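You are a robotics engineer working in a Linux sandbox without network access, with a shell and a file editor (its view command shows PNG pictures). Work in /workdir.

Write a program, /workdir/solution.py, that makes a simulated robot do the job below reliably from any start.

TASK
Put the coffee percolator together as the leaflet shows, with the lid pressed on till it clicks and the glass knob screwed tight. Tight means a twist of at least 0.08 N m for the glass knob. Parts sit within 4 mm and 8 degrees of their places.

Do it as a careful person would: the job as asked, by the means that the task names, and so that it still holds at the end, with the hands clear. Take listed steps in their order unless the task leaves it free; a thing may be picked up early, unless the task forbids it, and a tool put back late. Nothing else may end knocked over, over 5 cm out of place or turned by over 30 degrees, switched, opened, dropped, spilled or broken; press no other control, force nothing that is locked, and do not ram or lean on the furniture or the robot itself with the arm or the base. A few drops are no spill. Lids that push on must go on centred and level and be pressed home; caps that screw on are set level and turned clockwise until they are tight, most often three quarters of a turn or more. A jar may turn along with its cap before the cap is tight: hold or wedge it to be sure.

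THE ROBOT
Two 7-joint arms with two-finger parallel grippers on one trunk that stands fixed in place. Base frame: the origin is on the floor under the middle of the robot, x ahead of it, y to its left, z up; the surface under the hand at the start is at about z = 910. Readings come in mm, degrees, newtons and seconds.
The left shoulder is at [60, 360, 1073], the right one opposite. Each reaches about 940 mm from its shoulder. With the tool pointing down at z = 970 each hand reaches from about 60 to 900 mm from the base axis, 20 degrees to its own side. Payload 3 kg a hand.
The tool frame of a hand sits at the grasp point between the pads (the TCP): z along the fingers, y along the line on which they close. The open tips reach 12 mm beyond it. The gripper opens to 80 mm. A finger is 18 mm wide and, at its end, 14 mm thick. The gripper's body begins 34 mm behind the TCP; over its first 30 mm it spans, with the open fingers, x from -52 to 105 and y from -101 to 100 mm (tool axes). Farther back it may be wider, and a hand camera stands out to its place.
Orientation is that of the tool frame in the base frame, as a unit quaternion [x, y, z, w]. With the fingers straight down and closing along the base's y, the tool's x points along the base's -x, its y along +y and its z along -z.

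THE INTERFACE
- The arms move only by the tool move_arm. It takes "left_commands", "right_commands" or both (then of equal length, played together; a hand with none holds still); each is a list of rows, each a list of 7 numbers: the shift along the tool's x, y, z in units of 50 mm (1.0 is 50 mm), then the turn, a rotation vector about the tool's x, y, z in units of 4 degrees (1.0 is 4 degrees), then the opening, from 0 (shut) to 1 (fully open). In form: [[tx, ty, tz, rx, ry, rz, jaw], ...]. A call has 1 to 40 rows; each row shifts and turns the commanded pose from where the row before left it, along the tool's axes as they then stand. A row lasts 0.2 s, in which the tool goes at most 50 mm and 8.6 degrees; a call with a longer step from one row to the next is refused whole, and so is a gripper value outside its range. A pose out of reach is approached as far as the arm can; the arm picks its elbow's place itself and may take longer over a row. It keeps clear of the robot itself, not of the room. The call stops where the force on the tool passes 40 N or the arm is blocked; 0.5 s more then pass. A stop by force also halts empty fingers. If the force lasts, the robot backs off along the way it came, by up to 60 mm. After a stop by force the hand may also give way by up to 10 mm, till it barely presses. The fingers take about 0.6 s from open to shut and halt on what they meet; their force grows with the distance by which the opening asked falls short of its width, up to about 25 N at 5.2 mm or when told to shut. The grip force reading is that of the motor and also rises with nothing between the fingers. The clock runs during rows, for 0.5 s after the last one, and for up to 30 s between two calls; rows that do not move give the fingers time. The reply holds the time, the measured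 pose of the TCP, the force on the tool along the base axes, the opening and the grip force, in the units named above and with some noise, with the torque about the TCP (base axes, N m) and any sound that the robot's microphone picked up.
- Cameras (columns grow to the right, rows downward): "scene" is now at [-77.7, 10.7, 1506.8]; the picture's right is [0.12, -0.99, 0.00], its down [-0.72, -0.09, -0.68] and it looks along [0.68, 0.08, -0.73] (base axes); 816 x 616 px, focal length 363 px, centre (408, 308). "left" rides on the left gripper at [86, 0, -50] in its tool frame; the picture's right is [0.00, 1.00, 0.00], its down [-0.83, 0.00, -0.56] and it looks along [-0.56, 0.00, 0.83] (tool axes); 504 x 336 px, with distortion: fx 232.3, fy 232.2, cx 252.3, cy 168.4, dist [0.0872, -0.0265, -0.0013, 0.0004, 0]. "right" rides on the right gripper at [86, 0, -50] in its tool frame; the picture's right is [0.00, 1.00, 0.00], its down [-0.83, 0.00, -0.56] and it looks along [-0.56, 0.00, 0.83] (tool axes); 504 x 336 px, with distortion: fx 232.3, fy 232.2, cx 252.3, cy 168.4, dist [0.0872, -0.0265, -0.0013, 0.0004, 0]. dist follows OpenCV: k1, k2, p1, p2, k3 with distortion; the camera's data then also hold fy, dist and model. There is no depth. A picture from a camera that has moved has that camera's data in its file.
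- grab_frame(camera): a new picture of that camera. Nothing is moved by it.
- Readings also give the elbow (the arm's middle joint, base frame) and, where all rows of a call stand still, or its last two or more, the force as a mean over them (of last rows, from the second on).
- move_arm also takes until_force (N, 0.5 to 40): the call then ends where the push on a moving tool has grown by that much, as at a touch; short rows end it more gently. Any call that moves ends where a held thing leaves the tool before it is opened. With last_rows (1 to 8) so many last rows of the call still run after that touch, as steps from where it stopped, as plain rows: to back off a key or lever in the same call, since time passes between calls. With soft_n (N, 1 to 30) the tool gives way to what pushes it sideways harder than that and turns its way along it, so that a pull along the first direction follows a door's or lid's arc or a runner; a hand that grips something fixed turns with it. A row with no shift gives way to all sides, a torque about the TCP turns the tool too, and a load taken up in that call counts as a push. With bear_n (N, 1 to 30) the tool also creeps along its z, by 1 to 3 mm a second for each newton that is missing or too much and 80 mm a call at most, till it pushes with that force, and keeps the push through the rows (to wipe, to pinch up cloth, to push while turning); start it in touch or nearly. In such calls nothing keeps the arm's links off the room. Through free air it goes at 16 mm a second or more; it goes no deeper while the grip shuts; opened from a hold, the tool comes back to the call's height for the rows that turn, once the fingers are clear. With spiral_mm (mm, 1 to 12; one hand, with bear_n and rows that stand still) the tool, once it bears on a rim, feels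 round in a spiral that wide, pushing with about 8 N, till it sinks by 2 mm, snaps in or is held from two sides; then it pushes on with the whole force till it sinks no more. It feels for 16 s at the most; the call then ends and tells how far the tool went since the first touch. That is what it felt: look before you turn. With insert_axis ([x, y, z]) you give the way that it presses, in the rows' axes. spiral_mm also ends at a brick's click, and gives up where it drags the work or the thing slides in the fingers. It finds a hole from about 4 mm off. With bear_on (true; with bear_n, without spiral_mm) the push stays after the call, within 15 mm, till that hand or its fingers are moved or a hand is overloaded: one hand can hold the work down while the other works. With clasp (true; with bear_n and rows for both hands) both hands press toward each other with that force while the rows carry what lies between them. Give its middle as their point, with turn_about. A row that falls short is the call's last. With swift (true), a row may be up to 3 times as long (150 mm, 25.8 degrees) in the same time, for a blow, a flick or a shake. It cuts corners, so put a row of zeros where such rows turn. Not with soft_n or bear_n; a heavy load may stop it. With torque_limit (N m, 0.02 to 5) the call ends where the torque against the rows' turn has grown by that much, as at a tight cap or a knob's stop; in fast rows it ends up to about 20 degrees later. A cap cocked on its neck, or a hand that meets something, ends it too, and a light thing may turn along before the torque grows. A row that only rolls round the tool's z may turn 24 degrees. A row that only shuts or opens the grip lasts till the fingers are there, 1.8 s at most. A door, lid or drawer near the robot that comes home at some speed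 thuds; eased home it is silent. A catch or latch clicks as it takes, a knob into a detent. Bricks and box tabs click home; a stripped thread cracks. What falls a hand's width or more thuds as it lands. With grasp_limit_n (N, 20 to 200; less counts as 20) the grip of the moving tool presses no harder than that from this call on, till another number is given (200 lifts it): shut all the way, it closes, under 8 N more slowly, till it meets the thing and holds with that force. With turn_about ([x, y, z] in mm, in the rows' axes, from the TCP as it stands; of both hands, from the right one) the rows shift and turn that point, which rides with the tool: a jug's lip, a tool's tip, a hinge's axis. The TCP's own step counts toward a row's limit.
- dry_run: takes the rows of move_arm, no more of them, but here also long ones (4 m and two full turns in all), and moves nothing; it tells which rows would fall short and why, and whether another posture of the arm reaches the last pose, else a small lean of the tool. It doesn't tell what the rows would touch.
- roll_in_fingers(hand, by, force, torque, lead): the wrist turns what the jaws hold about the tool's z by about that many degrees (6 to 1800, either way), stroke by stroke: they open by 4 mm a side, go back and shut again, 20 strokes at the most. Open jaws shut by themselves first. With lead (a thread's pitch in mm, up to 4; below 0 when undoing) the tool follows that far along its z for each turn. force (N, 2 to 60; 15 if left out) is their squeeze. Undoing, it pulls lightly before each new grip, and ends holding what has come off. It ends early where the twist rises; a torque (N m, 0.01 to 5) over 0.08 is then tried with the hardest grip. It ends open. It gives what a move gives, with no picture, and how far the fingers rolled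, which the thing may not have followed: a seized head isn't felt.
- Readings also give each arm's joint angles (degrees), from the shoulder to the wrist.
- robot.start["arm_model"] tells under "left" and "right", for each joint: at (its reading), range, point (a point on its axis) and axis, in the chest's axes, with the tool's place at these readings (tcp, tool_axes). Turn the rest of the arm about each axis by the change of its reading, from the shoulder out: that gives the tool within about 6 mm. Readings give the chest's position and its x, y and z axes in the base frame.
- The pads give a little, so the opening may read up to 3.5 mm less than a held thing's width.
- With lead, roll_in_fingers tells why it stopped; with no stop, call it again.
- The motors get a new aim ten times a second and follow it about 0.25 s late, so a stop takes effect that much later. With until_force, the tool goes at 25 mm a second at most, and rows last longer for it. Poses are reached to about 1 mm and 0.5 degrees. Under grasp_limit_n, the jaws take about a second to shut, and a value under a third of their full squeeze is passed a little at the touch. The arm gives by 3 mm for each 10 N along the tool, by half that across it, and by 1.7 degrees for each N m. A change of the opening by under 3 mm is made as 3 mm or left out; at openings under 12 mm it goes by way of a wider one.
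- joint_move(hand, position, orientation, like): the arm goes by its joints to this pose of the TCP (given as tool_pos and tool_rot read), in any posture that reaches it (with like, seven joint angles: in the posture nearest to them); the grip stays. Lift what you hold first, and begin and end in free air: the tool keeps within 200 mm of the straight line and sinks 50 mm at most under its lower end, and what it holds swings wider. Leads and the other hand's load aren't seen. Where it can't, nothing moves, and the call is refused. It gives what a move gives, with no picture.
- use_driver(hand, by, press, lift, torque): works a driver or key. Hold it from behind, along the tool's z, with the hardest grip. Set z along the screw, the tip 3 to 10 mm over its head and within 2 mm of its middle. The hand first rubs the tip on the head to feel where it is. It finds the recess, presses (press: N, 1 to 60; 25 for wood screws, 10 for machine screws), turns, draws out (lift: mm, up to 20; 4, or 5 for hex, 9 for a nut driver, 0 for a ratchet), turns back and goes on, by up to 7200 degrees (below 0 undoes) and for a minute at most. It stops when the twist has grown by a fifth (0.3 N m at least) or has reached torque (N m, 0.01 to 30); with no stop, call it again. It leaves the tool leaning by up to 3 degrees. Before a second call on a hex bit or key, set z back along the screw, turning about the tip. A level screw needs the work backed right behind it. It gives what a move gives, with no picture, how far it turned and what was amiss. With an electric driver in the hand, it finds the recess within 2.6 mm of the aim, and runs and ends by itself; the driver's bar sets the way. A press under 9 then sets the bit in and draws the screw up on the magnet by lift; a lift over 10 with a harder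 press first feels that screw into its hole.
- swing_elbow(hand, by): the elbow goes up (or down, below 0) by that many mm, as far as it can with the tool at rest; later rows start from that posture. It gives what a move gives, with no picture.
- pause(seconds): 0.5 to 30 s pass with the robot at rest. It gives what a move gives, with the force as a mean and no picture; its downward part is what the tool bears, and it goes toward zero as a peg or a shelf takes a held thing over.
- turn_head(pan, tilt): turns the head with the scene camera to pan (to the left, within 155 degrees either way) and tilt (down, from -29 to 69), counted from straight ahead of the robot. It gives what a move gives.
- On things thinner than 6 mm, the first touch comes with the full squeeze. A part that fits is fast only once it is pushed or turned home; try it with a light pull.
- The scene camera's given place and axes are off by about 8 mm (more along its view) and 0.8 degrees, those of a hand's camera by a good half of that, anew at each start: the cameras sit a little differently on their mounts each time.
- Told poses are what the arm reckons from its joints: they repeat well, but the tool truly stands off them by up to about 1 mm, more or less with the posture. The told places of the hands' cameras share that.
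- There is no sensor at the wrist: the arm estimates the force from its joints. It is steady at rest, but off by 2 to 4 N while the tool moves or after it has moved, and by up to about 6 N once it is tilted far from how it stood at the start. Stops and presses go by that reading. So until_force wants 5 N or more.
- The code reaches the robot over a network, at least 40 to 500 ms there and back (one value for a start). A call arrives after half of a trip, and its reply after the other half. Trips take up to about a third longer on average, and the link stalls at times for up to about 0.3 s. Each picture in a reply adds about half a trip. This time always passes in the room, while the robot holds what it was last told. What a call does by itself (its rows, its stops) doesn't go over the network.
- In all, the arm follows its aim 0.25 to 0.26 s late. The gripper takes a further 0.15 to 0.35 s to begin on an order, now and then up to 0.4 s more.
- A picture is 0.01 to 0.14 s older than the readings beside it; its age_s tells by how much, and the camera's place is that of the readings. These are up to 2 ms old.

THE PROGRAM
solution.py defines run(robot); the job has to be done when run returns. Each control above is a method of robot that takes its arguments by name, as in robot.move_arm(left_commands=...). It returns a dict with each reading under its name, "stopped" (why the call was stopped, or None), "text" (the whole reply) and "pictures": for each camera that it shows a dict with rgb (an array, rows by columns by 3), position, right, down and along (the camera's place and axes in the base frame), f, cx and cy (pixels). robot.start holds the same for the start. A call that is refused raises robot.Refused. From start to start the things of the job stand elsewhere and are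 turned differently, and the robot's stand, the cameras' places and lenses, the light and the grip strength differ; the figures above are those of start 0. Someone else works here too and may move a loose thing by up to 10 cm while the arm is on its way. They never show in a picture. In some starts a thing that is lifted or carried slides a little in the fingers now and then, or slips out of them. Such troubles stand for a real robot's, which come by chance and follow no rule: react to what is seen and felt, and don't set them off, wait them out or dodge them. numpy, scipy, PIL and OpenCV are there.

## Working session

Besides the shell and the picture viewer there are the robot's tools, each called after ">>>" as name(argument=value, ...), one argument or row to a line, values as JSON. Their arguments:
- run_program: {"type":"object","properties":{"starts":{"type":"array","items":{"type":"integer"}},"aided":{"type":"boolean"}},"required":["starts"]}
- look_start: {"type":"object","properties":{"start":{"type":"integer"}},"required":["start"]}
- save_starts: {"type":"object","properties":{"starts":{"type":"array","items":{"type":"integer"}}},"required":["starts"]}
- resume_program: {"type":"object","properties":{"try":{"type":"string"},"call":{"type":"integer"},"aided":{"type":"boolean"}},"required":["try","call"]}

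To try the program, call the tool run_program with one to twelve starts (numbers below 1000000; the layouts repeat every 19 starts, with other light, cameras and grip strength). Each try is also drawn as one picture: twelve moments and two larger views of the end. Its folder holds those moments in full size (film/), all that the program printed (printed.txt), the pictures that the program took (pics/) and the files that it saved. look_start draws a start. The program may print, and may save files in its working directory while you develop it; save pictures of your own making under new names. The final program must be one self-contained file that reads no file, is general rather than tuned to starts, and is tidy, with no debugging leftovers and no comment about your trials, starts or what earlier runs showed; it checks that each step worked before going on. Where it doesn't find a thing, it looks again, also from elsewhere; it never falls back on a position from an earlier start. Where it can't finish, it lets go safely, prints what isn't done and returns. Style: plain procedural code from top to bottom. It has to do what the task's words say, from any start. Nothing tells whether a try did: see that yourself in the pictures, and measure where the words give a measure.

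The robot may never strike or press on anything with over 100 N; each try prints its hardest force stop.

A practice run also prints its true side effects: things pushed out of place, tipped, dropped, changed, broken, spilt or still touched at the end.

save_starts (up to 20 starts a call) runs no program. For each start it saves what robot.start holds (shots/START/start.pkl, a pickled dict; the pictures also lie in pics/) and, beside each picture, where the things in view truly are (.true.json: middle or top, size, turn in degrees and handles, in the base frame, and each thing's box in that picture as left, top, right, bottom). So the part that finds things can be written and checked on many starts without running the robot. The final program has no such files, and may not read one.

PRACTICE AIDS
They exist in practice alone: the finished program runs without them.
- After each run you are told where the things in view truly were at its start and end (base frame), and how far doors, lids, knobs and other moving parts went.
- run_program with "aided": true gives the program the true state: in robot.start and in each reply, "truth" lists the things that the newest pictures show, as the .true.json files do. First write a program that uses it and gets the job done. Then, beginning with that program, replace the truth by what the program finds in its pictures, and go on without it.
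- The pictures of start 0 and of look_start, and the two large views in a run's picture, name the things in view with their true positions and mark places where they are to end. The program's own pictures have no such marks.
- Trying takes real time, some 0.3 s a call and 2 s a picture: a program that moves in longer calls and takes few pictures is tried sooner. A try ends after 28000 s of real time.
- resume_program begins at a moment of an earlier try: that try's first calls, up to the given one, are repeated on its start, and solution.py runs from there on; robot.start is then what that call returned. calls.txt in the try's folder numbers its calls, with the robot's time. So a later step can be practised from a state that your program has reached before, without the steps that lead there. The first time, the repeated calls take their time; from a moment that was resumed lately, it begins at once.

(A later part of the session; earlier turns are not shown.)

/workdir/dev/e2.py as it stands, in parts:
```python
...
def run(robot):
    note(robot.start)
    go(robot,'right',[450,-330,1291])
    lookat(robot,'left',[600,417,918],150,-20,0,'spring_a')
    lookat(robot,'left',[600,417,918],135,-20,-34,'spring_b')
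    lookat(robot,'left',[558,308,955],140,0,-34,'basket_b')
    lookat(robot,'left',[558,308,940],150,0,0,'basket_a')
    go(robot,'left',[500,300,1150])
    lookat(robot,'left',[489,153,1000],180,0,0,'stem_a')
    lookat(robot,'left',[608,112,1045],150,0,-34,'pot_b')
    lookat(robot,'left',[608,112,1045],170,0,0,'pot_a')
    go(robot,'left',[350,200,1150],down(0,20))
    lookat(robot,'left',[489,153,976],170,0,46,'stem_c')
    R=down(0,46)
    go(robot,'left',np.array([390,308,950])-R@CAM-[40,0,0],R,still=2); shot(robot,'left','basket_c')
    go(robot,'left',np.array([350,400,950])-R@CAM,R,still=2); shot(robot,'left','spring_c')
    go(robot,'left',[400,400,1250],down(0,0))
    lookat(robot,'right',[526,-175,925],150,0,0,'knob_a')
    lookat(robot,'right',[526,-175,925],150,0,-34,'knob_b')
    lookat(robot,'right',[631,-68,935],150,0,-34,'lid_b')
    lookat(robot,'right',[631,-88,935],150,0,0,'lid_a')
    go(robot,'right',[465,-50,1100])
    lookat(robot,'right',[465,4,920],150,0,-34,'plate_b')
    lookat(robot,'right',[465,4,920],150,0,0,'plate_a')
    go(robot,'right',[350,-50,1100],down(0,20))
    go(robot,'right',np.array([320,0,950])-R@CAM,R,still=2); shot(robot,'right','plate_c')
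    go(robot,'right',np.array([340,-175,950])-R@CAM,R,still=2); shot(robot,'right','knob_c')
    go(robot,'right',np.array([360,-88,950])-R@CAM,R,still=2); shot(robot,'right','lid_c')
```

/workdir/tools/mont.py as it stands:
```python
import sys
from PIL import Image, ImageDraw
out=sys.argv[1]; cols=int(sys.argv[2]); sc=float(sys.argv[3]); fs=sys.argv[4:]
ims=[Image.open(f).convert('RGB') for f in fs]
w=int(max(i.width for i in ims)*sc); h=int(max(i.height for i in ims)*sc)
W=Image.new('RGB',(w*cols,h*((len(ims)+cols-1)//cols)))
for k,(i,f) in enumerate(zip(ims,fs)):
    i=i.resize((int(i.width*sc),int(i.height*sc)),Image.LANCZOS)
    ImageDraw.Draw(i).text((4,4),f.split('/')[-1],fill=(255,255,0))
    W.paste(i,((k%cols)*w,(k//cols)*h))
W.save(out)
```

View /workdir/view/a.png

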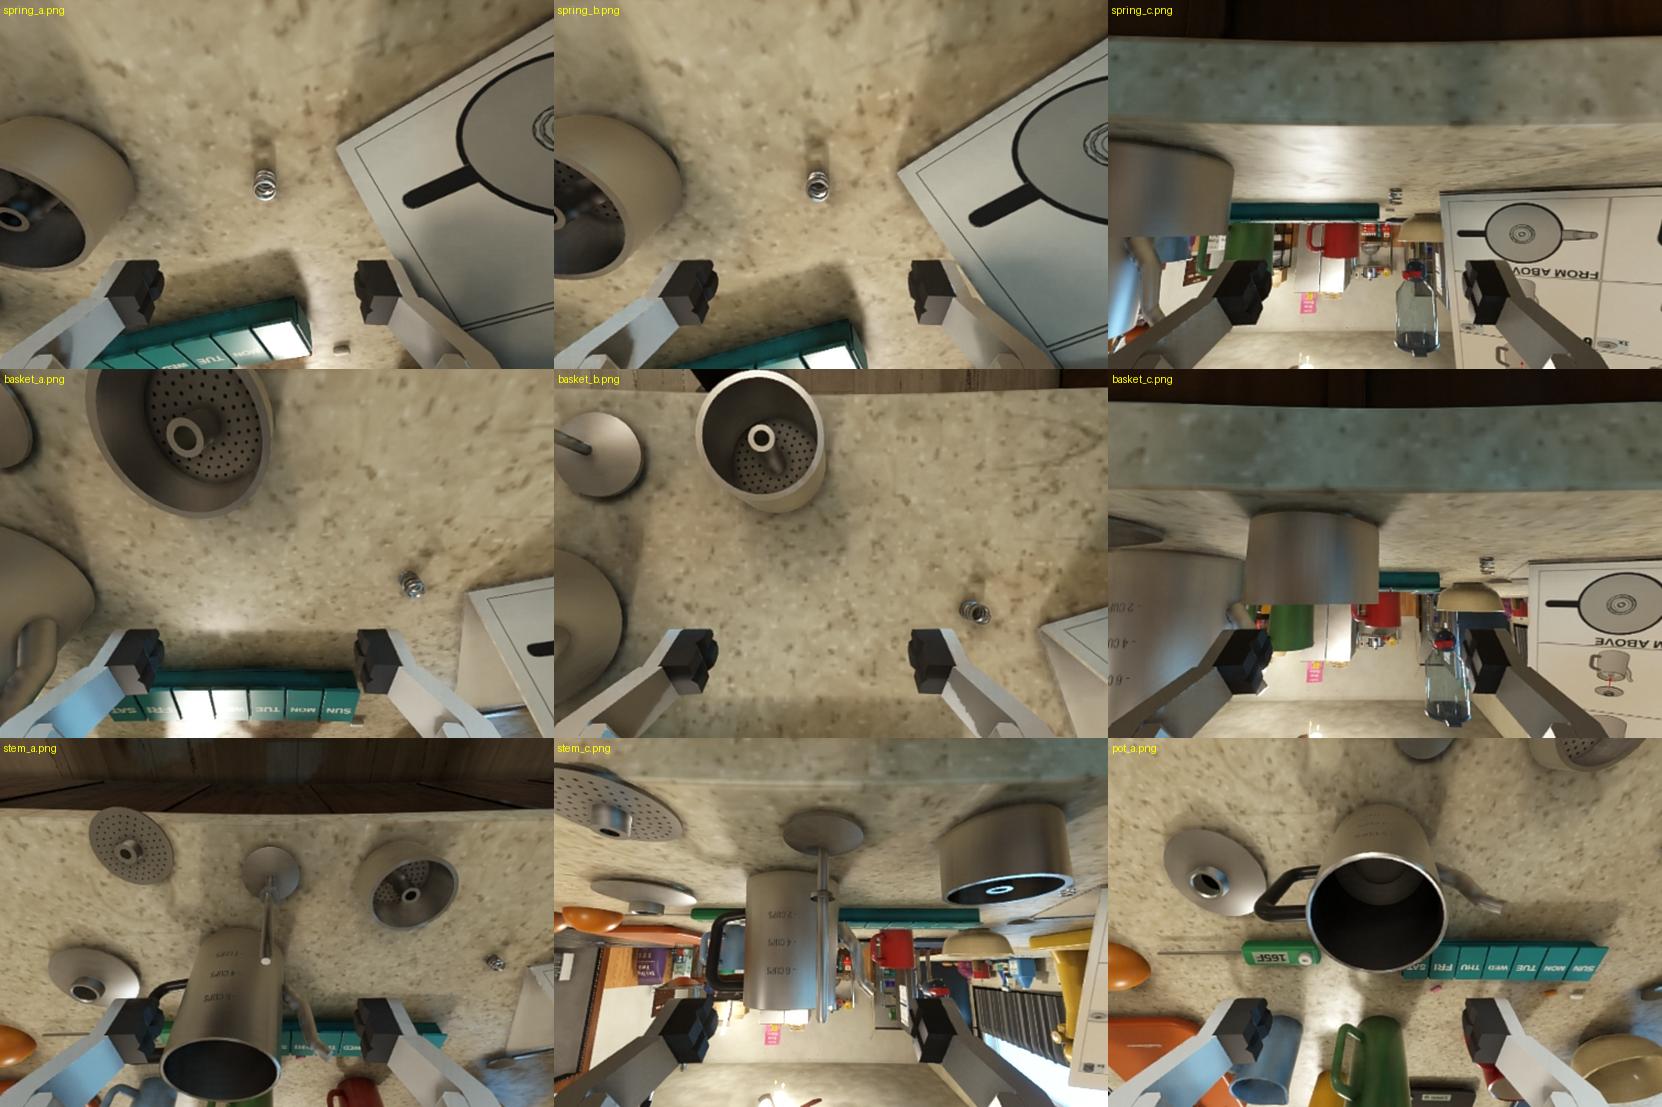

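View /workdir/view/b.png

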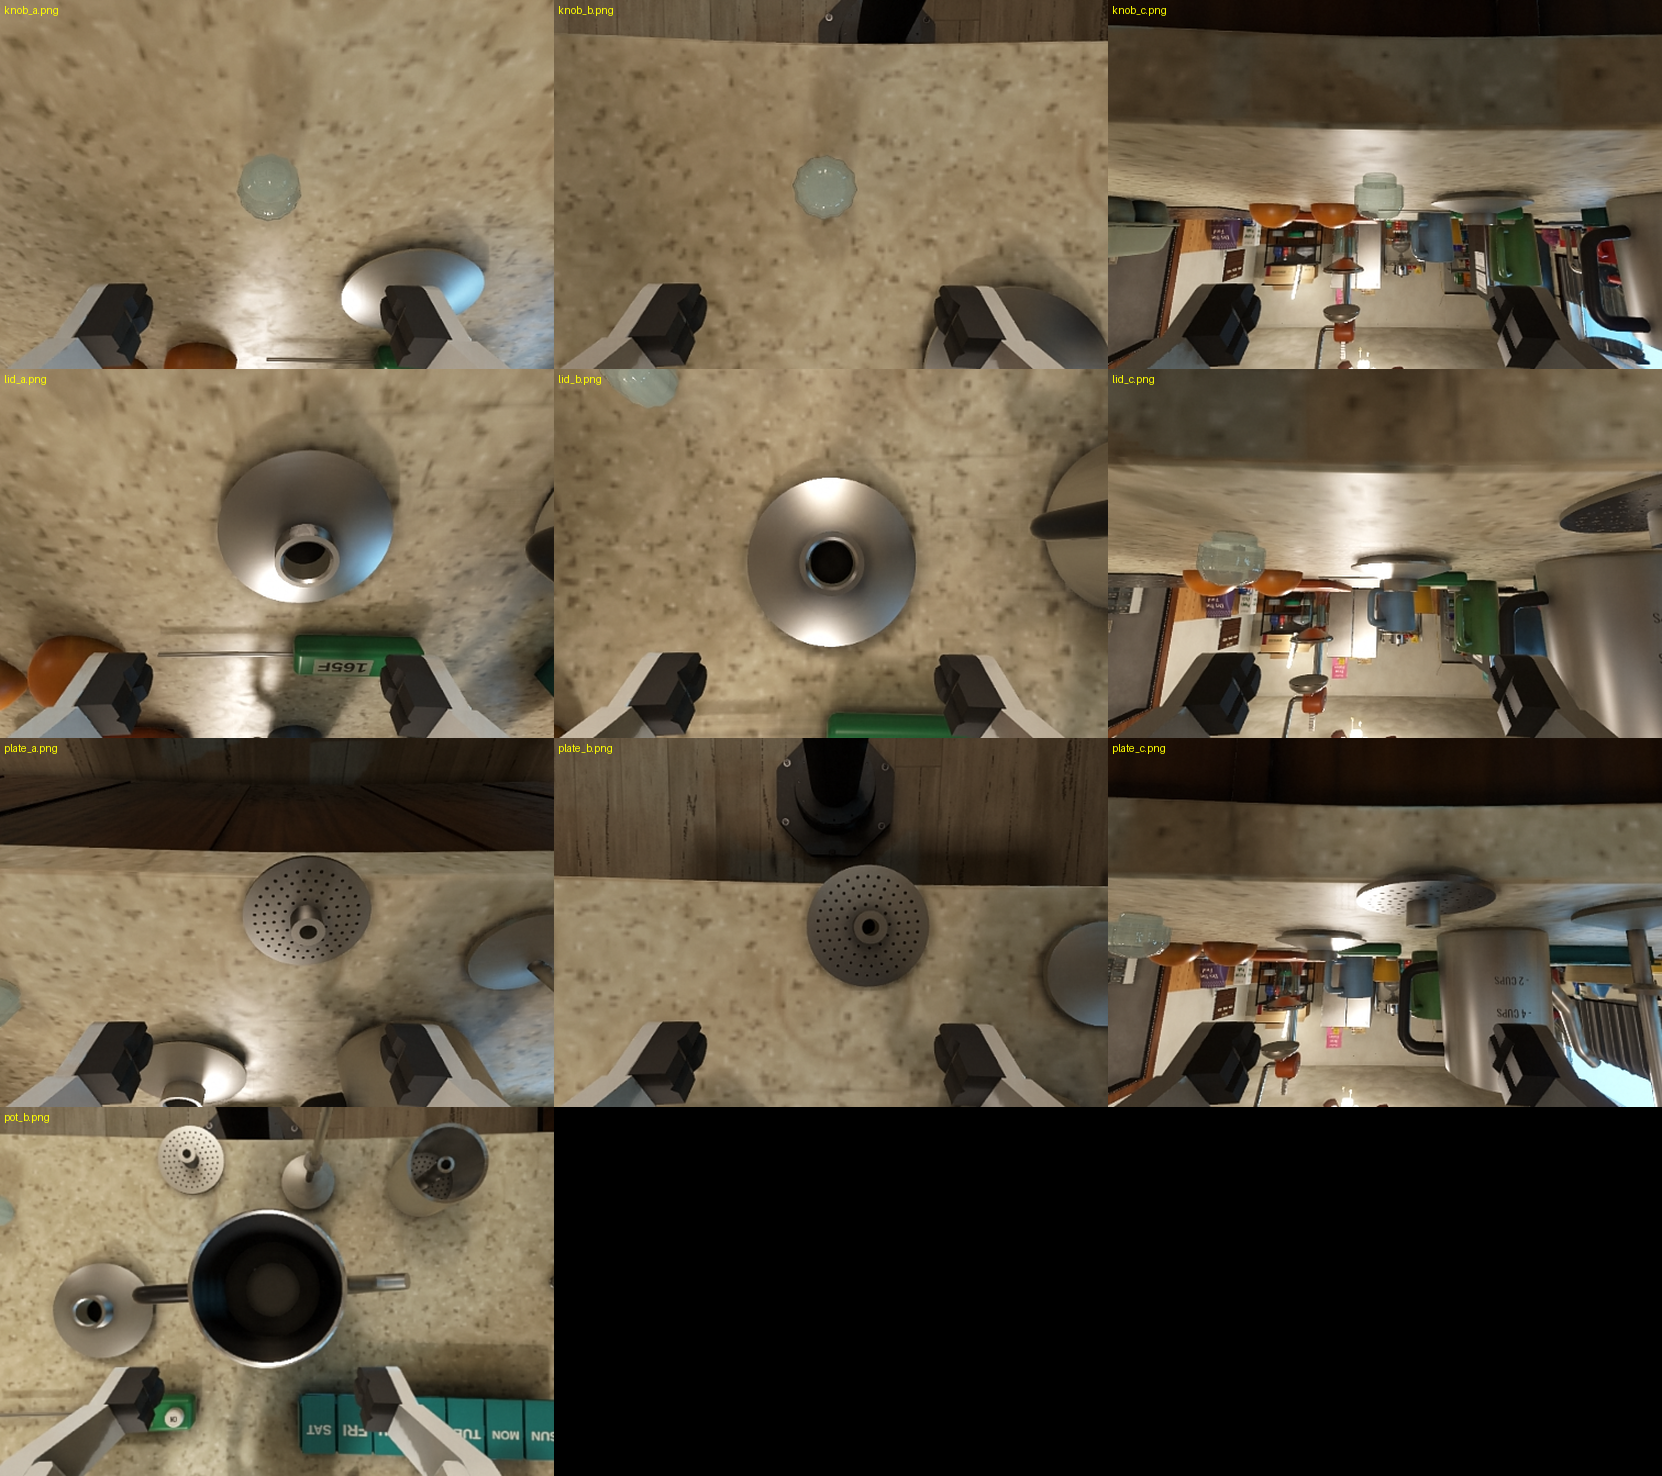

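```bash
cd /workdir; cat > dev/cam.py <<'E'
import numpy as np, cv2, pickle
from scipy.spatial.transform import Rotation as Rot
from scipy.optimize import least_squares

def camera(pic, fix=np.zeros(6)):
    axes=np.array([pic['right'],pic['down'],pic['along']],float).T
    u,_,vt=np.linalg.svd(axes); axes=u@vt
    return np.array(pic['position'],float)+axes@fix[:3], axes@Rot.from_rotvec(np.radians(fix[3:])).as_matrix()
def project(pic,fix,P):
    c,A=camera(pic,fix)
    q=(np.asarray(P,float)-c)@A
    z=np.maximum(q[...,2],1e-3)
    x,y=q[...,0]/z,q[...,1]/z
    k1,k2,p1,p2,k3=pic.get('dist',np.zeros(5))
    r2=np.minimum(x*x+y*y,2.5)
    g=1+r2*(k1+r2*(k2+r2*k3))
    xd=x*g+2*p1*x*y+p2*(r2+2*x*x); yd=y*g+p1*(r2+2*y*y)+2*p2*x*y
    return np.stack([pic['f']*xd+pic['cx'],pic.get('fy',pic['f'])*yd+pic['cy']],-1)
def unit_rays(pic,uv):
    K=np.array([[pic['f'],0,pic['cx']],[0,pic.get('fy',pic['f']),pic['cy']],[0,0,1.]])
    n=cv2.undistortPointsIter(np.asarray(uv,float).reshape(-1,1,2),K,np.array(pic.get('dist',np.zeros(5)),float),None,None,(3,30,1e-9))[:,0]
    return np.c_[n,np.ones(len(n))]
def onplane(pic,fix,uv,z):
    c,A=camera(pic,fix); d=unit_rays(pic,uv)@A.T
    return c+d*((z-c[2])/d[:,2])[:,None]
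def ortho(pic,fix,x0,x1,y0,y1,z,res,img=None):
    xs=np.arange(x0,x1,res); ys=np.arange(y0,y1,res)
    P=np.stack(np.broadcast_arrays(xs[:,None],ys[None,:],z),-1)
    uv=project(pic,fix,P).astype(np.float32)
    if img is None: img=pic['rgb']
    h,w=img.shape[:2]
    ok=(uv[...,0]>1)&(uv[...,0]<w-2)&(uv[...,1]>1)&(uv[...,1]<h-2)
    return cv2.remap(img,uv[...,0],uv[...,1],cv2.INTER_CUBIC),ok,uv
def load(f):
    r=pickle.load(open(f,'rb')); return list(r['pictures'].values())[0]
def flat(img,res):
    g=np.log(cv2.cvtColor(img,cv2.COLOR_RGB2GRAY).astype(np.float32)+8)
    return cv2.GaussianBlur(g,(0,0),0.7/res)-cv2.GaussianBlur(g,(0,0),4/res)
def matches(pics,fix,z,box,res,reach,half=16):
    O=[]
    for p in pics:
        im,ok,uv=ortho(p,fix,*box,z,res)
        ok&=~((uv[...,1]>215)&((uv[...,0]<190)|(uv[...,0]>310)))
        c,A=camera(p,fix)
        xs=np.arange(box[0],box[1],res); ys=np.arange(box[2],box[3],res)
        ok&=np.hypot(xs[:,None]-c[0],ys[None]-c[1])<1.4*(c[2]-z)
        O.append((flat(im,res),cv2.erode(ok.astype(np.uint8),np.ones((2*half+1,2*half+1),np.uint8),borderValue=0)>0))
    out=[]
    m=half+reach
    for a in range(len(pics)):
        for b in range(a+1,len(pics)):
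            A,B=O[a][0],O[b][0]; ok=O[a][1]&O[b][1]
            pa,pb=[],[]
            for i in range(m,A.shape[0]-m,half):
                for j in range(m,A.shape[1]-m,half):
                    if not ok[i,j]: continue
                    s=cv2.matchTemplate(B[i-m:i+m+1,j-m:j+m+1],A[i-half:i+half+1,j-half:j+half+1],cv2.TM_CCOEFF_NORMED)
                    k,l=np.unravel_index(s.argmax(),s.shape)
                    if s[k,l]<0.7 or not(0<k<2*reach and 0<l<2*reach): continue
                    ci=2*s[k,l]-s[k-1,l]-s[k+1,l]; cj=2*s[k,l]-s[k,l-1]-s[k,l+1]
                    if min(ci,cj)<0.02: continue
                    di=k-reach+0.5*(s[k+1,l]-s[k-1,l])/ci; dj=l-reach+0.5*(s[k,l+1]-s[k,l-1])/cj
                    pa.append([box[0]+i*res,box[2]+j*res,z]); pb.append([box[0]+(i+di)*res,box[2]+(j+dj)*res,z])
            if len(pa)>3: out.append((a,b,project(pics[a],fix,pa),project(pics[b],fix,pb)))
    return out
def calibrate(pics,box,res=1.0,z=910.,freez=True,verbose=True):
    fix=np.zeros(6)
    for reach in (14,5,3):
        M=matches(pics,fix,z,box,res,reach)
        M=[(a,b,unit_rays(pics[a],ua),unit_rays(pics[b],ub)) for a,b,ua,ub in M]
        def resid(x):
            C=[camera(p,x[:6]) for p in pics]; out=[]
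            for a,b,ra,rb in M:
                da=ra@C[a][1].T; db=rb@C[b][1].T
                out.append(((C[a][0]+da*((x[6]-C[a][0][2])/da[:,2])[:,None])-(C[b][0]+db*((x[6]-C[b][0][2])/db[:,2])[:,None]))[:,:2].ravel())
            return np.r_[np.concatenate(out),x[:3]/20,x[3:6]/2,(x[6]-910)*(0.1 if freez else 100)]
        x=np.r_[fix,z]
        for sc in ((3,1,0.4) if reach>10 else (0.4,)): x=least_squares(resid,x,loss='cauchy',f_scale=sc).x
        fix,z=x[:6],x[6]
        r=resid(x)[:-7]
        if verbose: print(len(r)//2,'median',np.median(np.abs(r)).round(3),np.round(x,2))
    if verbose:
        k=0
        for a,b,ra,rb in M:
            q=r[k:k+2*len(ra)].reshape(-1,2); k+=2*len(ra); print('  ',a,b,len(ra),np.median(q,0).round(2),np.median(abs(q-np.median(q,0))).round(2))
    return fix,z
E
cat > dev/t1.py <<'E'
from cam import *
d='../runs/003_start0/'
calibrate([load(d+n+'.pkl') for n in 'spring_a spring_b basket_a basket_b stem_a pot_a pot_b'.split()],(430,760,-100,520))
calibrate([load(d+n+'.pkl') for n in 'knob_a knob_b lid_a lid_b plate_a plate_b'.split()],(430,760,-350,200))
E
cd dev; time python3 t1.py
```

```text
932 median 0.106 [ 7.3000e+00  1.9400e+00 -7.3700e+00  2.7000e-01 -6.0000e-02 -3.0000e-02
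  9.0967e+02]
1110 median 0.082 [ 7.2500e+00  1.9700e+00 -7.3900e+00  2.7000e-01 -7.0000e-02 -3.0000e-02
  9.0967e+02]
1084 median 0.084 [ 7.2400e+00  1.9700e+00 -7.3800e+00  2.7000e-01 -6.0000e-02 -4.0000e-02
  9.0967e+02]
   0 1 57 [0.07 0.32] 0.04
   0 2 30 [0.06 0.14] 0.04
   0 3 25 [-0.05  0.25] 0.03
   0 4 22 [0.14 0.15] 0.06
   0 5 14 [0.03 0.01] 0.08
   0 6 17 [-0.02  0.11] 0.06
   1 2 34 [-0.03 -0.13] 0.04
   1 3 27 [-0.15 -0.03] 0.04
   1 4 20 [ 0.06 -0.13] 0.05
   1 5 20 [ 0.18 -0.58] 0.17
   1 6 15 [-0.1  -0.21] 0.06
   2 3 101 [-0.05  0.06] 0.05
   2 4 70 [0.07 0.01] 0.03
   2 5 76 [-0.02 -0.01] 0.05
   2 6 62 [-0.02  0.02] 0.07
   3 4 64 [ 0.1  -0.05] 0.05
   3 5 64 [-0.08 -0.04] 0.07
   3 6 69 [0.03 0.  ] 0.04
   4 5 109 [-0.12 -0.04] 0.07
   4 6 109 [0.04 0.09] 0.11
   5 6 79 [0.12 0.03] 0.08
256 median 0.095 [ 1.1490e+01 -1.2600e+00  1.0450e+01 -8.0000e-02  1.1000e-01 -5.3000e-01
  9.0996e+02]
176 median 0.084 [ 6.2000e+00 -1.2600e+00  1.0410e+01 -7.0000e-02  1.1000e-01 -5.5000e-01
  9.0995e+02]
193 median 0.085 [ 2.1600e+00 -1.3000e+00  1.0470e+01 -6.0000e-02  1.2000e-01 -5.5000e-01
  9.0992e+02]
   0 1 56 [0.03 0.13] 0.03
   0 2 8 [-0.04 -0.07] 0.02
   0 3 18 [ 0.01 -0.1 ] 0.03
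   0 4 5 [-0.07  0.26] 0.03
   1 2 8 [ 0.04 -0.06] 0.01
   1 3 15 [ 0.06 -0.1 ] 0.02
   1 4 16 [-0.09  0.05] 0.04
   1 5 7 [-0.32 -0.12] 0.03
   2 3 43 [-0.02 -0.05] 0.05
   4 5 17 [-0.26  0.02] 0.15
real	0m2.918s
user	0m3.121s
sys	0m0.300s
```

```bash
cd /workdir/dev; cat > t2.py <<'E'
from cam import *
d='../runs/003_start0/'
FL=np.array([7.24,1.97,-7.38,.27,-.06,-.04]); FR=np.array([0,-1.3,10.47,-.06,.12,-.55])
def side(pic,fix,c,half,z0,z1,sc):
    cp,_=camera(pic,fix); v=np.array([c[0]-cp[0],c[1]-cp[1],0]); v/=np.linalg.norm(v); u=np.array([v[1],-v[0],0])
    a=np.arange(-half,half,1/sc); zs=np.arange(z1,z0,-1/sc)
    P=np.array([c[0],c[1],0])+a[None,:,None]*u+zs[:,None,None]*np.array([0,0,1])
    uv=project(pic,fix,P).astype(np.float32)
    im=cv2.remap(pic['rgb'],uv[...,0],uv[...,1],cv2.INTER_CUBIC)
    im=np.clip(255*(im/255.)**0.7,0,255).astype(np.uint8)
    for z in range(910,int(z1),10):
        y=int((z1-z)*sc); cv2.line(im,(0,y),(12,y),(255,0,0)); cv2.putText(im,str(z-910),(14,y+4),0,0.4,(255,0,0))
        for x in range(-half//10*10,half,10): cv2.circle(im,(int((x+half)*sc),y),1,(255,0,0),-1)
    return im
def top(pic,fix,c,half,z,sc):
    im,_,_=ortho(pic,fix,c[0]-half,c[0]+half,c[1]-half,c[1]+half,z,1/sc)
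    im=np.clip(255*(im/255.)**0.6,0,255).astype(np.uint8)
    for x in range(-half//10*10,half,10):
        for y in range(-half//10*10,half,10): cv2.circle(im,(int((x+half)*sc),int((y+half)*sc)),1,(255,0,0) if x or y else (0,255,0),-1)
    return im
def sheet(ims,name,W=1600):
    x=y=h=0; C=np.zeros((3000,W,3),np.uint8)
    for im in ims:
        if x+im.shape[1]>W: x=0; y+=h; h=0
        C[y:y+im.shape[0],x:x+im.shape[1]]=im; x+=im.shape[1]+2; h=max(h,im.shape[0]+2)
    cv2.imwrite('../view/'+name,C[:y+h,:,::-1])
if __name__=='__main__':
  L=lambda n:load(d+n+'.pkl')
  sheet([side(L('stem_c'),FL,(489,153),40,895,1050,5),side(L('plate_c'),FR,(489,153),40,895,1050,5),side(L('stem_c'),FL,(608,112),75,895,1050,5),
       side(L('plate_c'),FR,(465,24),40,895,945,6),side(L('knob_c'),FR,(526,-175),25,900,950,6),side(L('lid_c'),FR,(631,-68),60,900,950,6),
       side(L('basket_c'),FL,(492,276),40,900,965,5),side(L('spring_a'),FL,(600,417),20,900,940,8),top(L('basket_b'),FL,(492,276),40,955,5),top(L('plate_b'),FR,(465,24),20,926,8)],'a.png')
E
python3 t2.py
```

```text
(no output)
```

View /workdir/view/a.png

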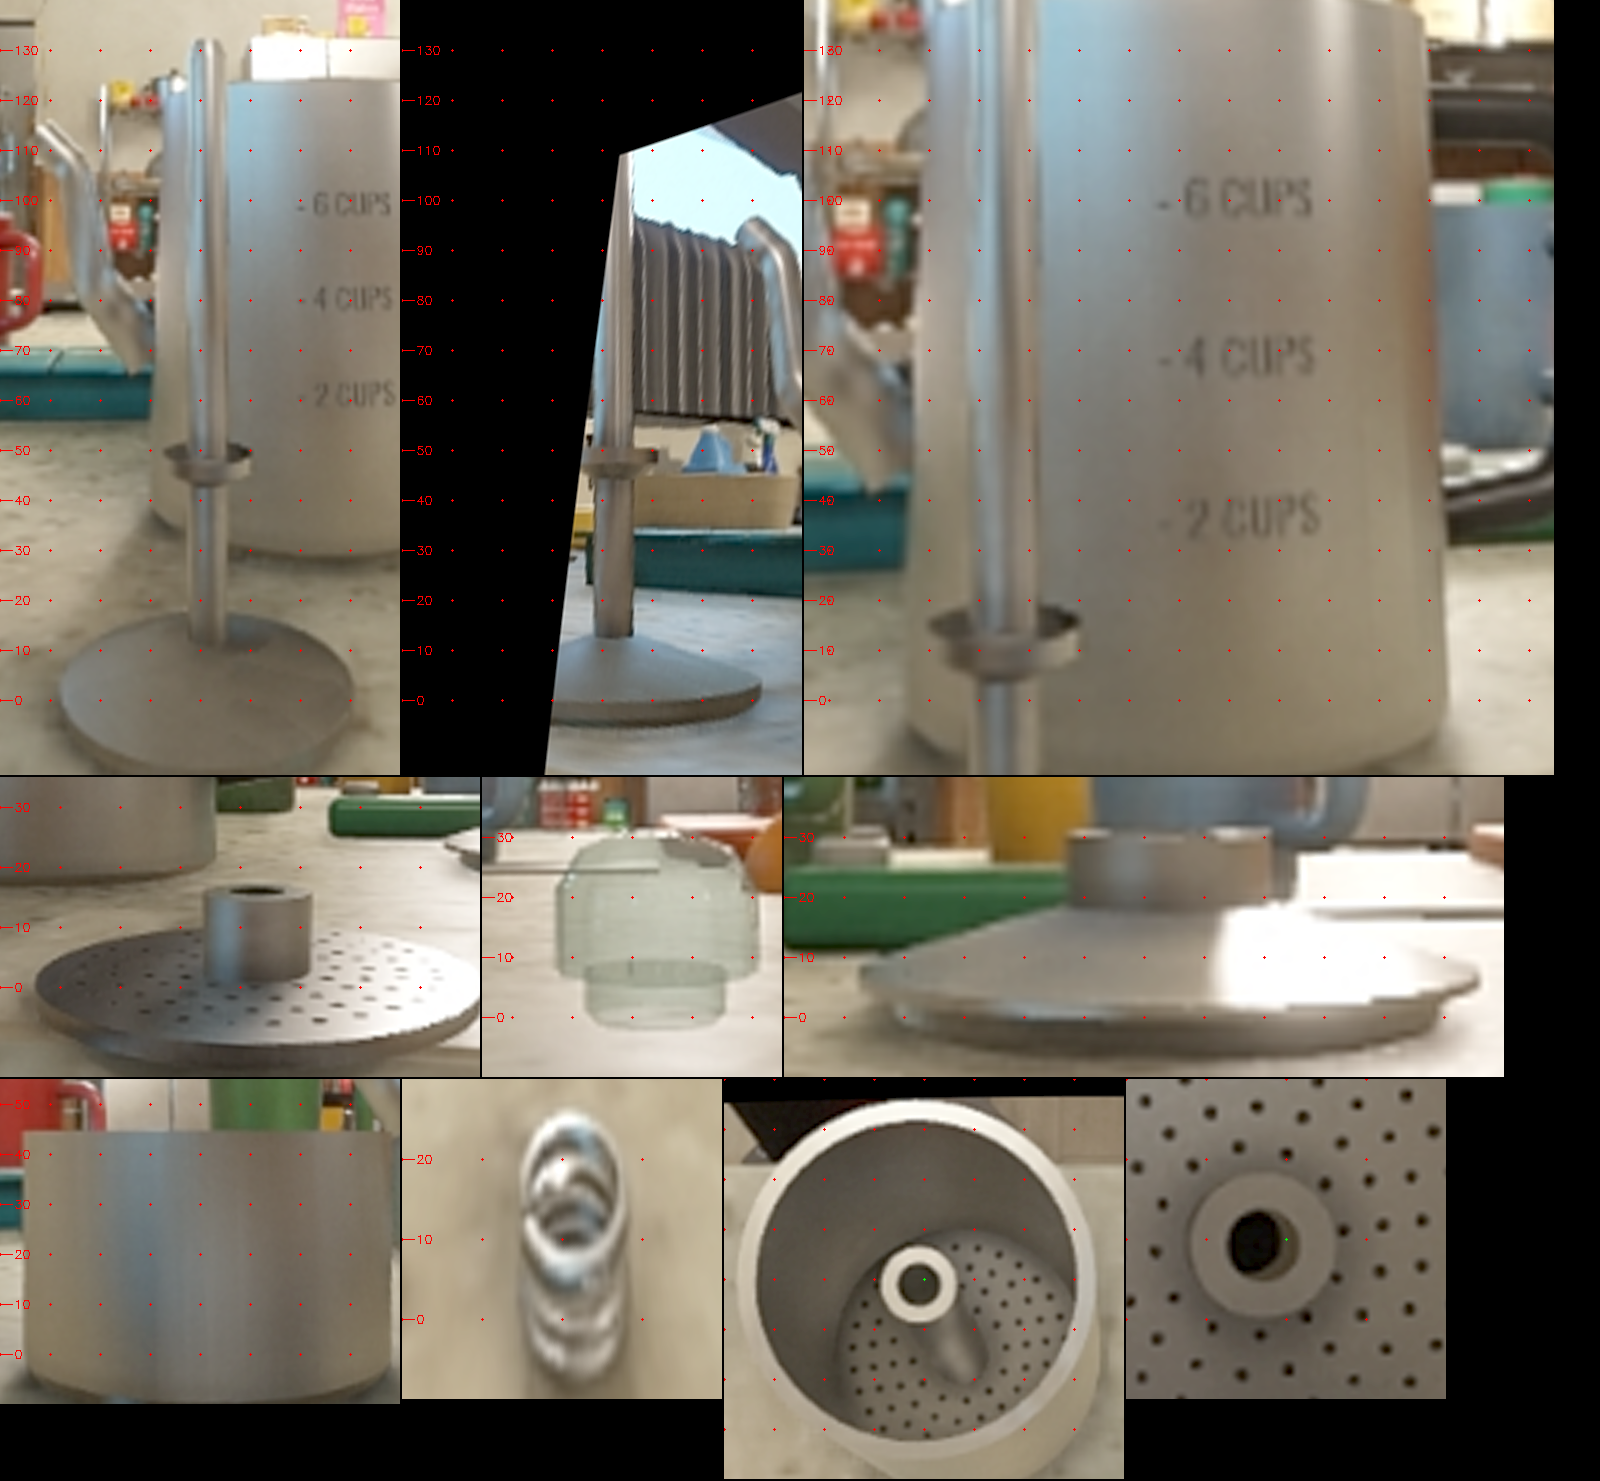

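```bash
cd /workdir; cat > dev/lib1.py <<'E'
import numpy as np, cv2, pickle
from scipy.spatial.transform import Rotation as Rot
S={'n':0}
def note(r):
    S['r']=r
    return r
def pose(h):
    r=S['r']
    return np.array(r[h+'_tool_pos'],float), Rot.from_quat(r[h+'_tool_rot']).as_matrix()
def down(yaw=0,tilt=0,roll=0):
    return Rot.from_euler('z',yaw,degrees=True).as_matrix()@Rot.from_euler('y',-tilt,degrees=True).as_matrix()@Rot.from_euler('x',roll,degrees=True).as_matrix()@np.diag([-1.,1,-1])
def rows_to(p0,R0,p1,R1,jaw,step=40,turn=7.5):
    rv=Rot.from_matrix(R0.T@R1).as_rotvec()
    n=int(max(1,np.ceil(np.linalg.norm(p1-p0)/step),np.ceil(np.degrees(np.linalg.norm(rv))/turn)))
    rows=[]
    for i in range(n):
        R=R0@Rot.from_rotvec(rv*i/n).as_matrix()
        rows.append([float(v) for v in list(R.T@(p1-p0)/n/50)+list(np.degrees(rv)/n/4)+[jaw]])
    return rows
def show(tag,h,r):
    extra=[l for l in r['text'].split('\n') if not l.startswith(('time_s','left_','right_','chest','head','left joints','right joints'))]
    R=Rot.from_quat(r[h+'_tool_rot']).as_matrix()
    print(tag,h[0],r[h+'_tool_pos'],'lean',np.degrees(R[:2,2]).round(1),'F',r[h+'_contact_force'],'Tz',r[h+'_wrist_torque'][2],'w',r[h+'_grip_width'],r[h+'_gripper_force'],'t',r['time_s'],extra or '')
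def go(robot,h,p,R=None,jaw=None,step=40,still=1,**kw):
    p0,R0=pose(h)
    if R is None: R=R0
    if jaw is None: jaw=S.get('jaw'+h,1.0)
    S['jaw'+h]=jaw
    rows=rows_to(p0,R0,np.array(p,float),R,jaw,step)+[[0,0,0,0,0,0,jaw]]*still
    for i in range(0,len(rows),40):
        r=note(robot.move_arm(**{h+'_commands':rows[i:i+40]},**kw))
        if r['stopped']: break
    show('go '+str(np.round(p,1)),h,r)
    return r
def jaws(robot,h,mm,n=3,**kw):
    S['jaw'+h]=mm/80
    r=note(robot.move_arm(**{h+'_commands':[[0,0,0,0,0,0,mm/80]]*n},**kw)); show('jaws %g'%mm,h,r); return r
CAM=np.array([86.,0,-50])
NAMES=['percolator pot','pump stem','basket spring','coffee basket','spreader plate','percolator lid','glass knob']
T={}
def shot(robot,cam,name):
    r=robot.grab_frame(camera=cam)
    r['state']={k:v for k,v in S['r'].items() if k not in('pictures','truth','text')}
    name='%02d_%s'%(S['n'],name); S['n']+=1
    pickle.dump(r,open(name+'.pkl','wb'))
    cv2.imwrite(name+'.png',r['pictures'][cam]['rgb'][:,:,::-1])
    upd(r,name)
    return r
def upd(r,name=''):
    for x in r.get('truth',[]):
        if x['name'] in NAMES:
            k=x['name'].split()[-1]; v=x['centre']+[x['tilt'],x['yaw']]
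            if T.get(k)!=v: print('   truth',name,k,v,x['foot_top_z'])
            T[k]=v
E
cat > dev/e3.py <<'E'
def run(robot):
    note(robot.start); upd(robot.start)
    D=down()
    go(robot,'right',[560,-100,1130],down(90,25))
    h='left'
    x,y=T['stem'][:2]
    go(robot,h,[x,y,1130],D,jaw=0.6); shot(robot,h,'stem_above')
    x,y=T['stem'][:2]
    go(robot,h,[x,y,1060],D); shot(robot,h,'stem_above2')
    go(robot,h,[x,y,1020],D,step=15)
    jaws(robot,h,0); shot(robot,h,'stem_held')
    go(robot,h,[x,y,1170],D,step=25); shot(robot,h,'stem_up')
    x,y=T['pot'][:2]
    go(robot,h,[x,y,1170],D,step=25); shot(robot,h,'stem_over'); shot(robot,'right','obs')
    go(robot,h,[x,y,1040],D,step=25)
    go(robot,h,[x,y,1015],D,step=2,until_force=6); shot(robot,h,'stem_in')
    jaws(robot,h,30)
    go(robot,h,[x,y,1090],D,step=25); shot(robot,h,'stem_left'); shot(robot,'right','obs')
    go(robot,h,[x,y,1065],D); shot(robot,h,'stem_left2')
    go(robot,h,[x+40,y,1110],D); shot(robot,h,'stem_left3')
    go(robot,h,[x+60,y,1100],down(0,-15)); shot(robot,h,'stem_left4')
    go(robot,h,[x,y,1150],D)
    x,y=T['spring'][:2]
    R=down(90)
    go(robot,h,[x,y-100,1150],R); shot(robot,h,'spring_above')
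    x,y=T['spring'][:2]
    go(robot,h,[x,y,1000],R); shot(robot,h,'spring_above')
    x,y=T['spring'][:2]
    go(robot,h,[x,y,950],R); shot(robot,h,'spring_above')
    go(robot,h,[x,y,924],R,step=10)
    jaws(robot,h,0); shot(robot,h,'spring_held')
    go(robot,h,[x,y-20,1100],R,step=25); shot(robot,h,'spring_up')
    x,y=T['stem'][:2]
    go(robot,h,[x,y,1100],D,step=25); shot(robot,h,'spring_over')
    go(robot,h,[x,y,1070],D,step=25); go(robot,h,[x,y,1070],D); shot(robot,h,'spring_over'); shot(robot,'right','obs')
    go(robot,h,[x,y,1030],D,step=2,until_force=6); shot(robot,h,'spring_in')
    jaws(robot,h,30); shot(robot,h,'spring_rel')
    go(robot,h,[x,y,1100],D,step=25);go(robot,h,[x+60,y,1100],down(0,-15)); shot(robot,h,'spring_left')
E
cat dev/lib1.py dev/e3.py > solution.py
```

```text
(no output)
```

>>> run_program(
  starts=[0],
  aided=true,
)

```text
start 0: the program ran to its end; ended at 59 s after 51 calls; force stops 0; side effects: none; picture: runs/004_start0/film.png
truly, at the start (base frame, mm): percolator pot middle [608.0, 112.0, 977.0], turned -87.0 degrees; pump stem middle [489.0, 153.0, 976.0], turned -97.0 degrees; basket spring middle [600.0, 417.0, 918.0], turned 87.0 degrees; coffee basket middle [558.0, 308.0, 933.0], turned 37.0 degrees; spreader plate middle [465.0, 24.0, 918.0], turned 37.0 degrees; percolator lid middle [631.0, -68.0, 925.0], turned -105.0 degrees; glass knob middle [526.0, -175.0, 925.0], turned -79.0 degrees; monday lid of the morning pill organizer middle [745.0, 342.0, 936.0], turned to -0.0 degrees (shut 0.0, open 110.0); sunday lid of the morning pill organizer middle [745.0, 378.0, 936.0], turned to -0.0 degrees (shut 0.0, open 110.0); tuesday lid of the morning pill organizer middle [745.0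, 306.0, 936.0], turned to -0.0 degrees (shut 0.0, open 110.0); wednesday lid of the morning pill organizer middle [745.0, 270.0, 936.0], turned to -0.0 degrees (shut 0.0, open 110.0); thursday lid of the morning pill organizer middle [745.0, 234.0, 936.0], turned to -0.0 degrees (shut 0.0, open 110.0); morning pill organizer middle [750.0, 270.0, 922.0], turned -90.0 degrees; friday lid of the morning pill organizer middle [745.0, 198.0, 936.0], turned to -0.0 degrees (shut 0.0, open 110.0); saturday lid of the morning pill organizer middle [745.0, 162.0, 936.0], turned to -0.0 degrees (shut 0.0, open 110.0); percolator leaflet middle [580.0, 684.0, 1043.0], turned -87.0 degrees
truly, at the end (base frame, mm): percolator pot middle [608.0, 112.0, 977.0], turned -87.0 degrees; pump stem middle [609.0, 113.0, 980.0], turned -98.0 degrees; basket spring middle [609.0, 113.0, 972.0], turned 8.0 degrees; coffee basket middle [558.0, 308.0, 933.0], turned 37.0 degrees; spreader plate middle [465.0, 24.0, 918.0], turned 37.0 degrees; percolator lid middle [631.0, -68.0, 925.0], turned -105.0 degrees; glass knob middle [526.0, -175.0, 925.0], turned -79.0 degrees; saturday lid of the morning pill organizer middle [745.0, 162.0, 936.0], turned to -0.0 degrees (shut 0.0, open 110.0); friday lid of the morning pill organizer middle [745.0, 198.0, 936.0], turned to -0.0 degrees (shut 0.0, open 110.0); thermometer button middle [740.0, 14.0, 933.0], slid to -0.0 (shut 0.0, open 4.0); thursday lid of the morning pill organizer middle [745.0, 234.0, 936.0], turned to -0.0 degrees (shut 0.0, open 110.0); probe thermometer middle [740.0, -75.0, 920.0], turned -90.0 degrees; wednesday lid of the morning pill organizer middle [745.0, 270.0, 936.0], turned to -0.0 degrees (shut 0.0, open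 110.0); morning pill organizer middle [750.0, 270.0, 922.0], turned -90.0 degrees; pink tablet middle [820.0, 200.0, 913.0], turned -50.0 degrees; tuesday lid of the morning pill organizer middle [745.0, 306.0, 936.0], turned to -0.0 degrees (shut 0.0, open 110.0)
truly, parts that move: monday lid of the morning pill organizer turns from 0 (shut) to 110 (open) degrees: -0 at the start, -0 to -0 on the way, -0 at the end; sunday lid of the morning pill organizer turns from 0 (shut) to 110 (open) degrees: -0 at the start, -0 to -0 on the way, -0 at the end; tuesday lid of the morning pill organizer turns from 0 (shut) to 110 (open) degrees: -0 at the start, -0 to -0 on the way, -0 at the end; wednesday lid of the morning pill organizer turns from 0 (shut) to 110 (open) degrees: -0 at the start, -0 to -0 on the way, -0 at the end; thursday lid of the morning pill organizer turns from 0 (shut) to 110 (open) degrees: -0 at the start, -0 to -0 on the way, -0 at the end; friday lid of the morning pill organizer turns from 0 (shut) to 110 (open) degrees: -0 at the start, -0 to -0 on the way, -0 at the end; saturday lid of the morning pill organizer turns from 0 (shut) to 110 (open) degrees: -0 at the start, -0 to -0 on the way, -0 at the end; thermometer button slides from 0 (shut) to 4 (open) mm: -0 at the start, -0 to -0 on the way, -0 at the end
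024.2] lean [0. 0.] F [-0.9, -0.5, -0.6] Tz 0.2 w 29.8 0.2 t 21.3 
go [ 608.  112. 1090.] l [608.0, 111.5, 1090.1] lean [0. 0.] F [-3.0, 1.6, 0.4] Tz 0.19 w 29.8 0.0 t 22.7 
go [ 608.  112. 1065.] l [608.1, 111.5, 1065.0] lean [0. 0.] F [-1.5, 1.3, -1.8] Tz 0.05 w 29.8 0.1 t 24.1 
go [ 648.  112. 1110.] l [647.6, 112.8, 1109.6] lean [0. 0.] F [-2.7, -1.1, -2.6] Tz 0.05 w 29.8 0.1 t 25.5 
go [ 668.  112. 1100.] l [668.2, 111.1, 1099.9] lean [-14.8   0.2] F [-1.0, 2.8, -1.8] Tz 0.25 w 29.8 0.1 t 27.1 
go [ 608.  112. 1150.] l [608.5, 111.6, 1150.1] lean [-0.2 -0.1] F [-2.1, 2.9, -0.2] Tz -0.02 w 29.8 0.1 t 29.2 
go [ 600.  317. 1150.] l [599.1, 317.1, 1150.4] lean [ 0.1 -0.1] F [-0.7, -0.6, -3.3] Tz 0.17 w 29.8 0.1 t 32.6 
go [ 600.  417. 1000.] l [600.0, 417.1, 1000.3] lean [ 0.1 -0.1] F [-0.6, -0.7, 0.4] Tz 0.15 w 29.8 0.0 t 34.6 
go [600. 417. 950.] l [600.6, 418.4, 949.7] lean [-0.2  0.2] F [-1.0, 0.1, -1.8] Tz 0.09 w 29.8 0.1 t 36.7 
go [600. 417. 924.] l [599.1, 416.8, 923.8] lean [0.1 0.2] F [-0.8, 0.9, 0.0] Tz 0.13 w 29.8 0.0 t 38.3 
jaws 0 l [599.2, 416.8, 923.8] lean [0.1 0.2] F [-0.8, 0.9, -0.1] Tz 0.13 w 14.1 24.6 t 40.1 
   truth 15_spring_held spring [599.0, 417.0, 918.0, 0, 87.0] [910.0, 926.0]
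go [ 600.  397. 1100.] l [599.5, 396.7, 1099.8] lean [ 0.3 -0.3] F [-0.5, 0.2, -0.7] Tz 0.0 w 14.1 25.5 t 42.7 
   truth 16_spring_up spring [600.0, 397.0, 1094.0, 1, 87.0] [1086.0, 1102.0]
go [ 609.  113. 1100.] l [609.0, 114.0, 1098.9] lean [-0.2  0.2] F [-0.8, 0.6, -1.1] Tz 0.1 w 14.1 24.9 t 46.1 
   truth 17_spring_over spring [610.0, 115.0, 1093.0, 1, -3.0] [1085.0, 1101.0]
go [ 609.  113. 1070.] l [609.5, 112.6, 1070.0] lean [ 0.2 -0.2] F [-1.6, 1.2, -0.8] Tz 0.13 w 14.1 25.0 t 47.5 
go [ 609.  113. 1070.] l [609.4, 113.1, 1070.3] lean [-0.3  0.2] F [-1.9, 0.0, -1.3] Tz 0.04 w 14.1 25.2 t 48.5 
   truth 18_spring_over spring [610.0, 113.0, 1065.0, 1, -3.0] [1056.0, 1073.0]
go [ 609.  113. 1030.] l [609.1, 112.8, 1030.5] lean [ 0.1 -0.2] F [-1.6, 1.6, 1.2] Tz 0.26 w 14.1 25.5 t 53.8 
   truth 20_spring_in spring [610.0, 113.0, 1025.0, 0, -3.0] [1017.0, 1033.0]
jaws 30 l [609.1, 112.8, 1030.5] lean [ 0.1 -0.2] F [-1.5, 1.5, 1.2] Tz 0.26 w 30.0 0.0 t 55.6 
   truth 21_spring_rel spring [609.0, 113.0, 972.0, 0, 8.0] [964.0, 980.0]
go [ 609.  113. 1100.] l [608.7, 113.1, 1100.5] lean [0.3 0.2] F [-0.8, 0.1, -1.6] Tz 0.01 w 30.0 0.0 t 57.2 
go [ 669.  113. 1100.] l [669.4, 112.9, 1098.4] lean [-14.9  -0.1] F [-1.7, 1.7, -0.5] Tz 0.09 w 30.0 0.0 t 58.6
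```

```bash
cd /workdir/runs/004_start0; head -24 printed.txt; python3 ../../tools/mont.py ../../view/a.png 4 0.8 0[1-9]*.png 1[0-1]*.png 1[5-9]*.png 2*.png
```

```text
   truth  pot [608.0, 112.0, 977.0, 0, -87.0] [910.0, 1045.0]
   truth  stem [489.0, 153.0, 976.0, 0, -97.0] [910.0, 1042.0]
   truth  spring [600.0, 417.0, 918.0, 0, 87.0] [910.0, 926.0]
   truth  basket [558.0, 308.0, 933.0, 0, 37.0] [910.0, 955.0]
   truth  plate [465.0, 24.0, 918.0, 0, 37.0] [910.0, 926.0]
   truth  lid [631.0, -68.0, 925.0, 0, -105.0] [910.0, 941.0]
   truth  knob [526.0, -175.0, 925.0, 0, -79.0] [910.0, 941.0]
go [ 560 -100 1130] r [560.5, -100.2, 1129.4] lean [ 0.  24.2] F [0.8, 1.9, 1.4] Tz 0.07 w 80.0 0.1 t 3.4 
go [ 489.  153. 1130.] l [488.8, 152.3, 1130.1] lean [0. 0.] F [-2.2, 1.1, -2.6] Tz 0.16 w 48.1 0.0 t 5.4 
go [ 489.  153. 1060.] l [489.4, 153.5, 1059.6] lean [0. 0.] F [0.2, -0.1, -1.6] Tz 0.14 w 48.1 0.0 t 6.8 
go [ 489.  153. 1020.] l [488.9, 152.7, 1020.4] lean [0. 0.] F [-2.8, 0.3, -1.6] Tz 0.21 w 48.1 0.2 t 8.3 
jaws 0 l [488.9, 152.7, 1020.4] lean [0. 0.] F [-2.8, 0.3, -1.7] Tz 0.22 w 8.0 25.0 t 10.2 
go [ 489.  153. 1170.] l [488.4, 154.1, 1170.2] lean [ 0.  -0.1] F [-0.9, 0.9, -1.1] Tz 0.15 w 8.0 25.0 t 12.3 
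   truth 03_stem_up stem [489.0, 154.0, 1126.0, 0, -97.0] [1060.0, 1192.0]
go [ 608.  112. 1170.] l [608.1, 111.4, 1169.1] lean [0. 0.] F [-1.3, 1.5, -1.8] Tz 0.11 w 8.0 24.5 t 14.5 
   truth 04_stem_over stem [608.0, 112.0, 1125.0, 0, -97.0] [1059.0, 1191.0]
go [ 608.  112. 1040.] l [608.0, 112.3, 1040.0] lean [0. 0.] F [-0.4, -0.6, -2.5] Tz 0.11 w 8.0 25.3 t 16.8 
go [ 608.  112. 1015.] l [608.4, 112.8, 1024.1] lean [0. 0.] F [-0.9, -0.4, -0.3] Tz 0.2 w 8.0 25.0 t 19.5 ["stopped in row 10 (left hand): the force on the tool changed by as much as was asked; the commanded pose now lies on the row's line, as far along as the tool got"]
   truth 06_stem_in stem [609.0, 113.0, 980.0, 0, -98.0] [914.0, 1046.0]
jaws 30 l [608.4, 112.9, 1024.2] lean [0. 0.] F [-0.9, -0.5, -0.6] Tz 0.2 w 29.8 0.2 t 21.3 
go [ 608.  112. 1090.] l [608.0, 111.5, 1090.1] lean [0. 0.] F [-3.0, 1.6, 0.4] Tz 0.19 w 29.8 0.0 t 22.7 
go [ 608.  112. 1065.] l [608.1, 111.5, 1065.0] lean [0. 0.] F [-1.5, 1.3, -1.8] Tz 0.05 w 29.8 0.1 t 24.1 
go [ 648.  112. 1110.] l [647.6, 112.8, 1109.6] lean [0. 0.] F [-2.7, -1.1, -2.6] Tz 0.05 w 29.8 0.1 t 25.5 
go [ 668.  112. 1100.] l [668.2, 111.1, 1099.9] lean [-14.8   0.2] F [-1.0, 2.8, -1.8] Tz 0.25 w 29.8 0.1 t 27.1 
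```

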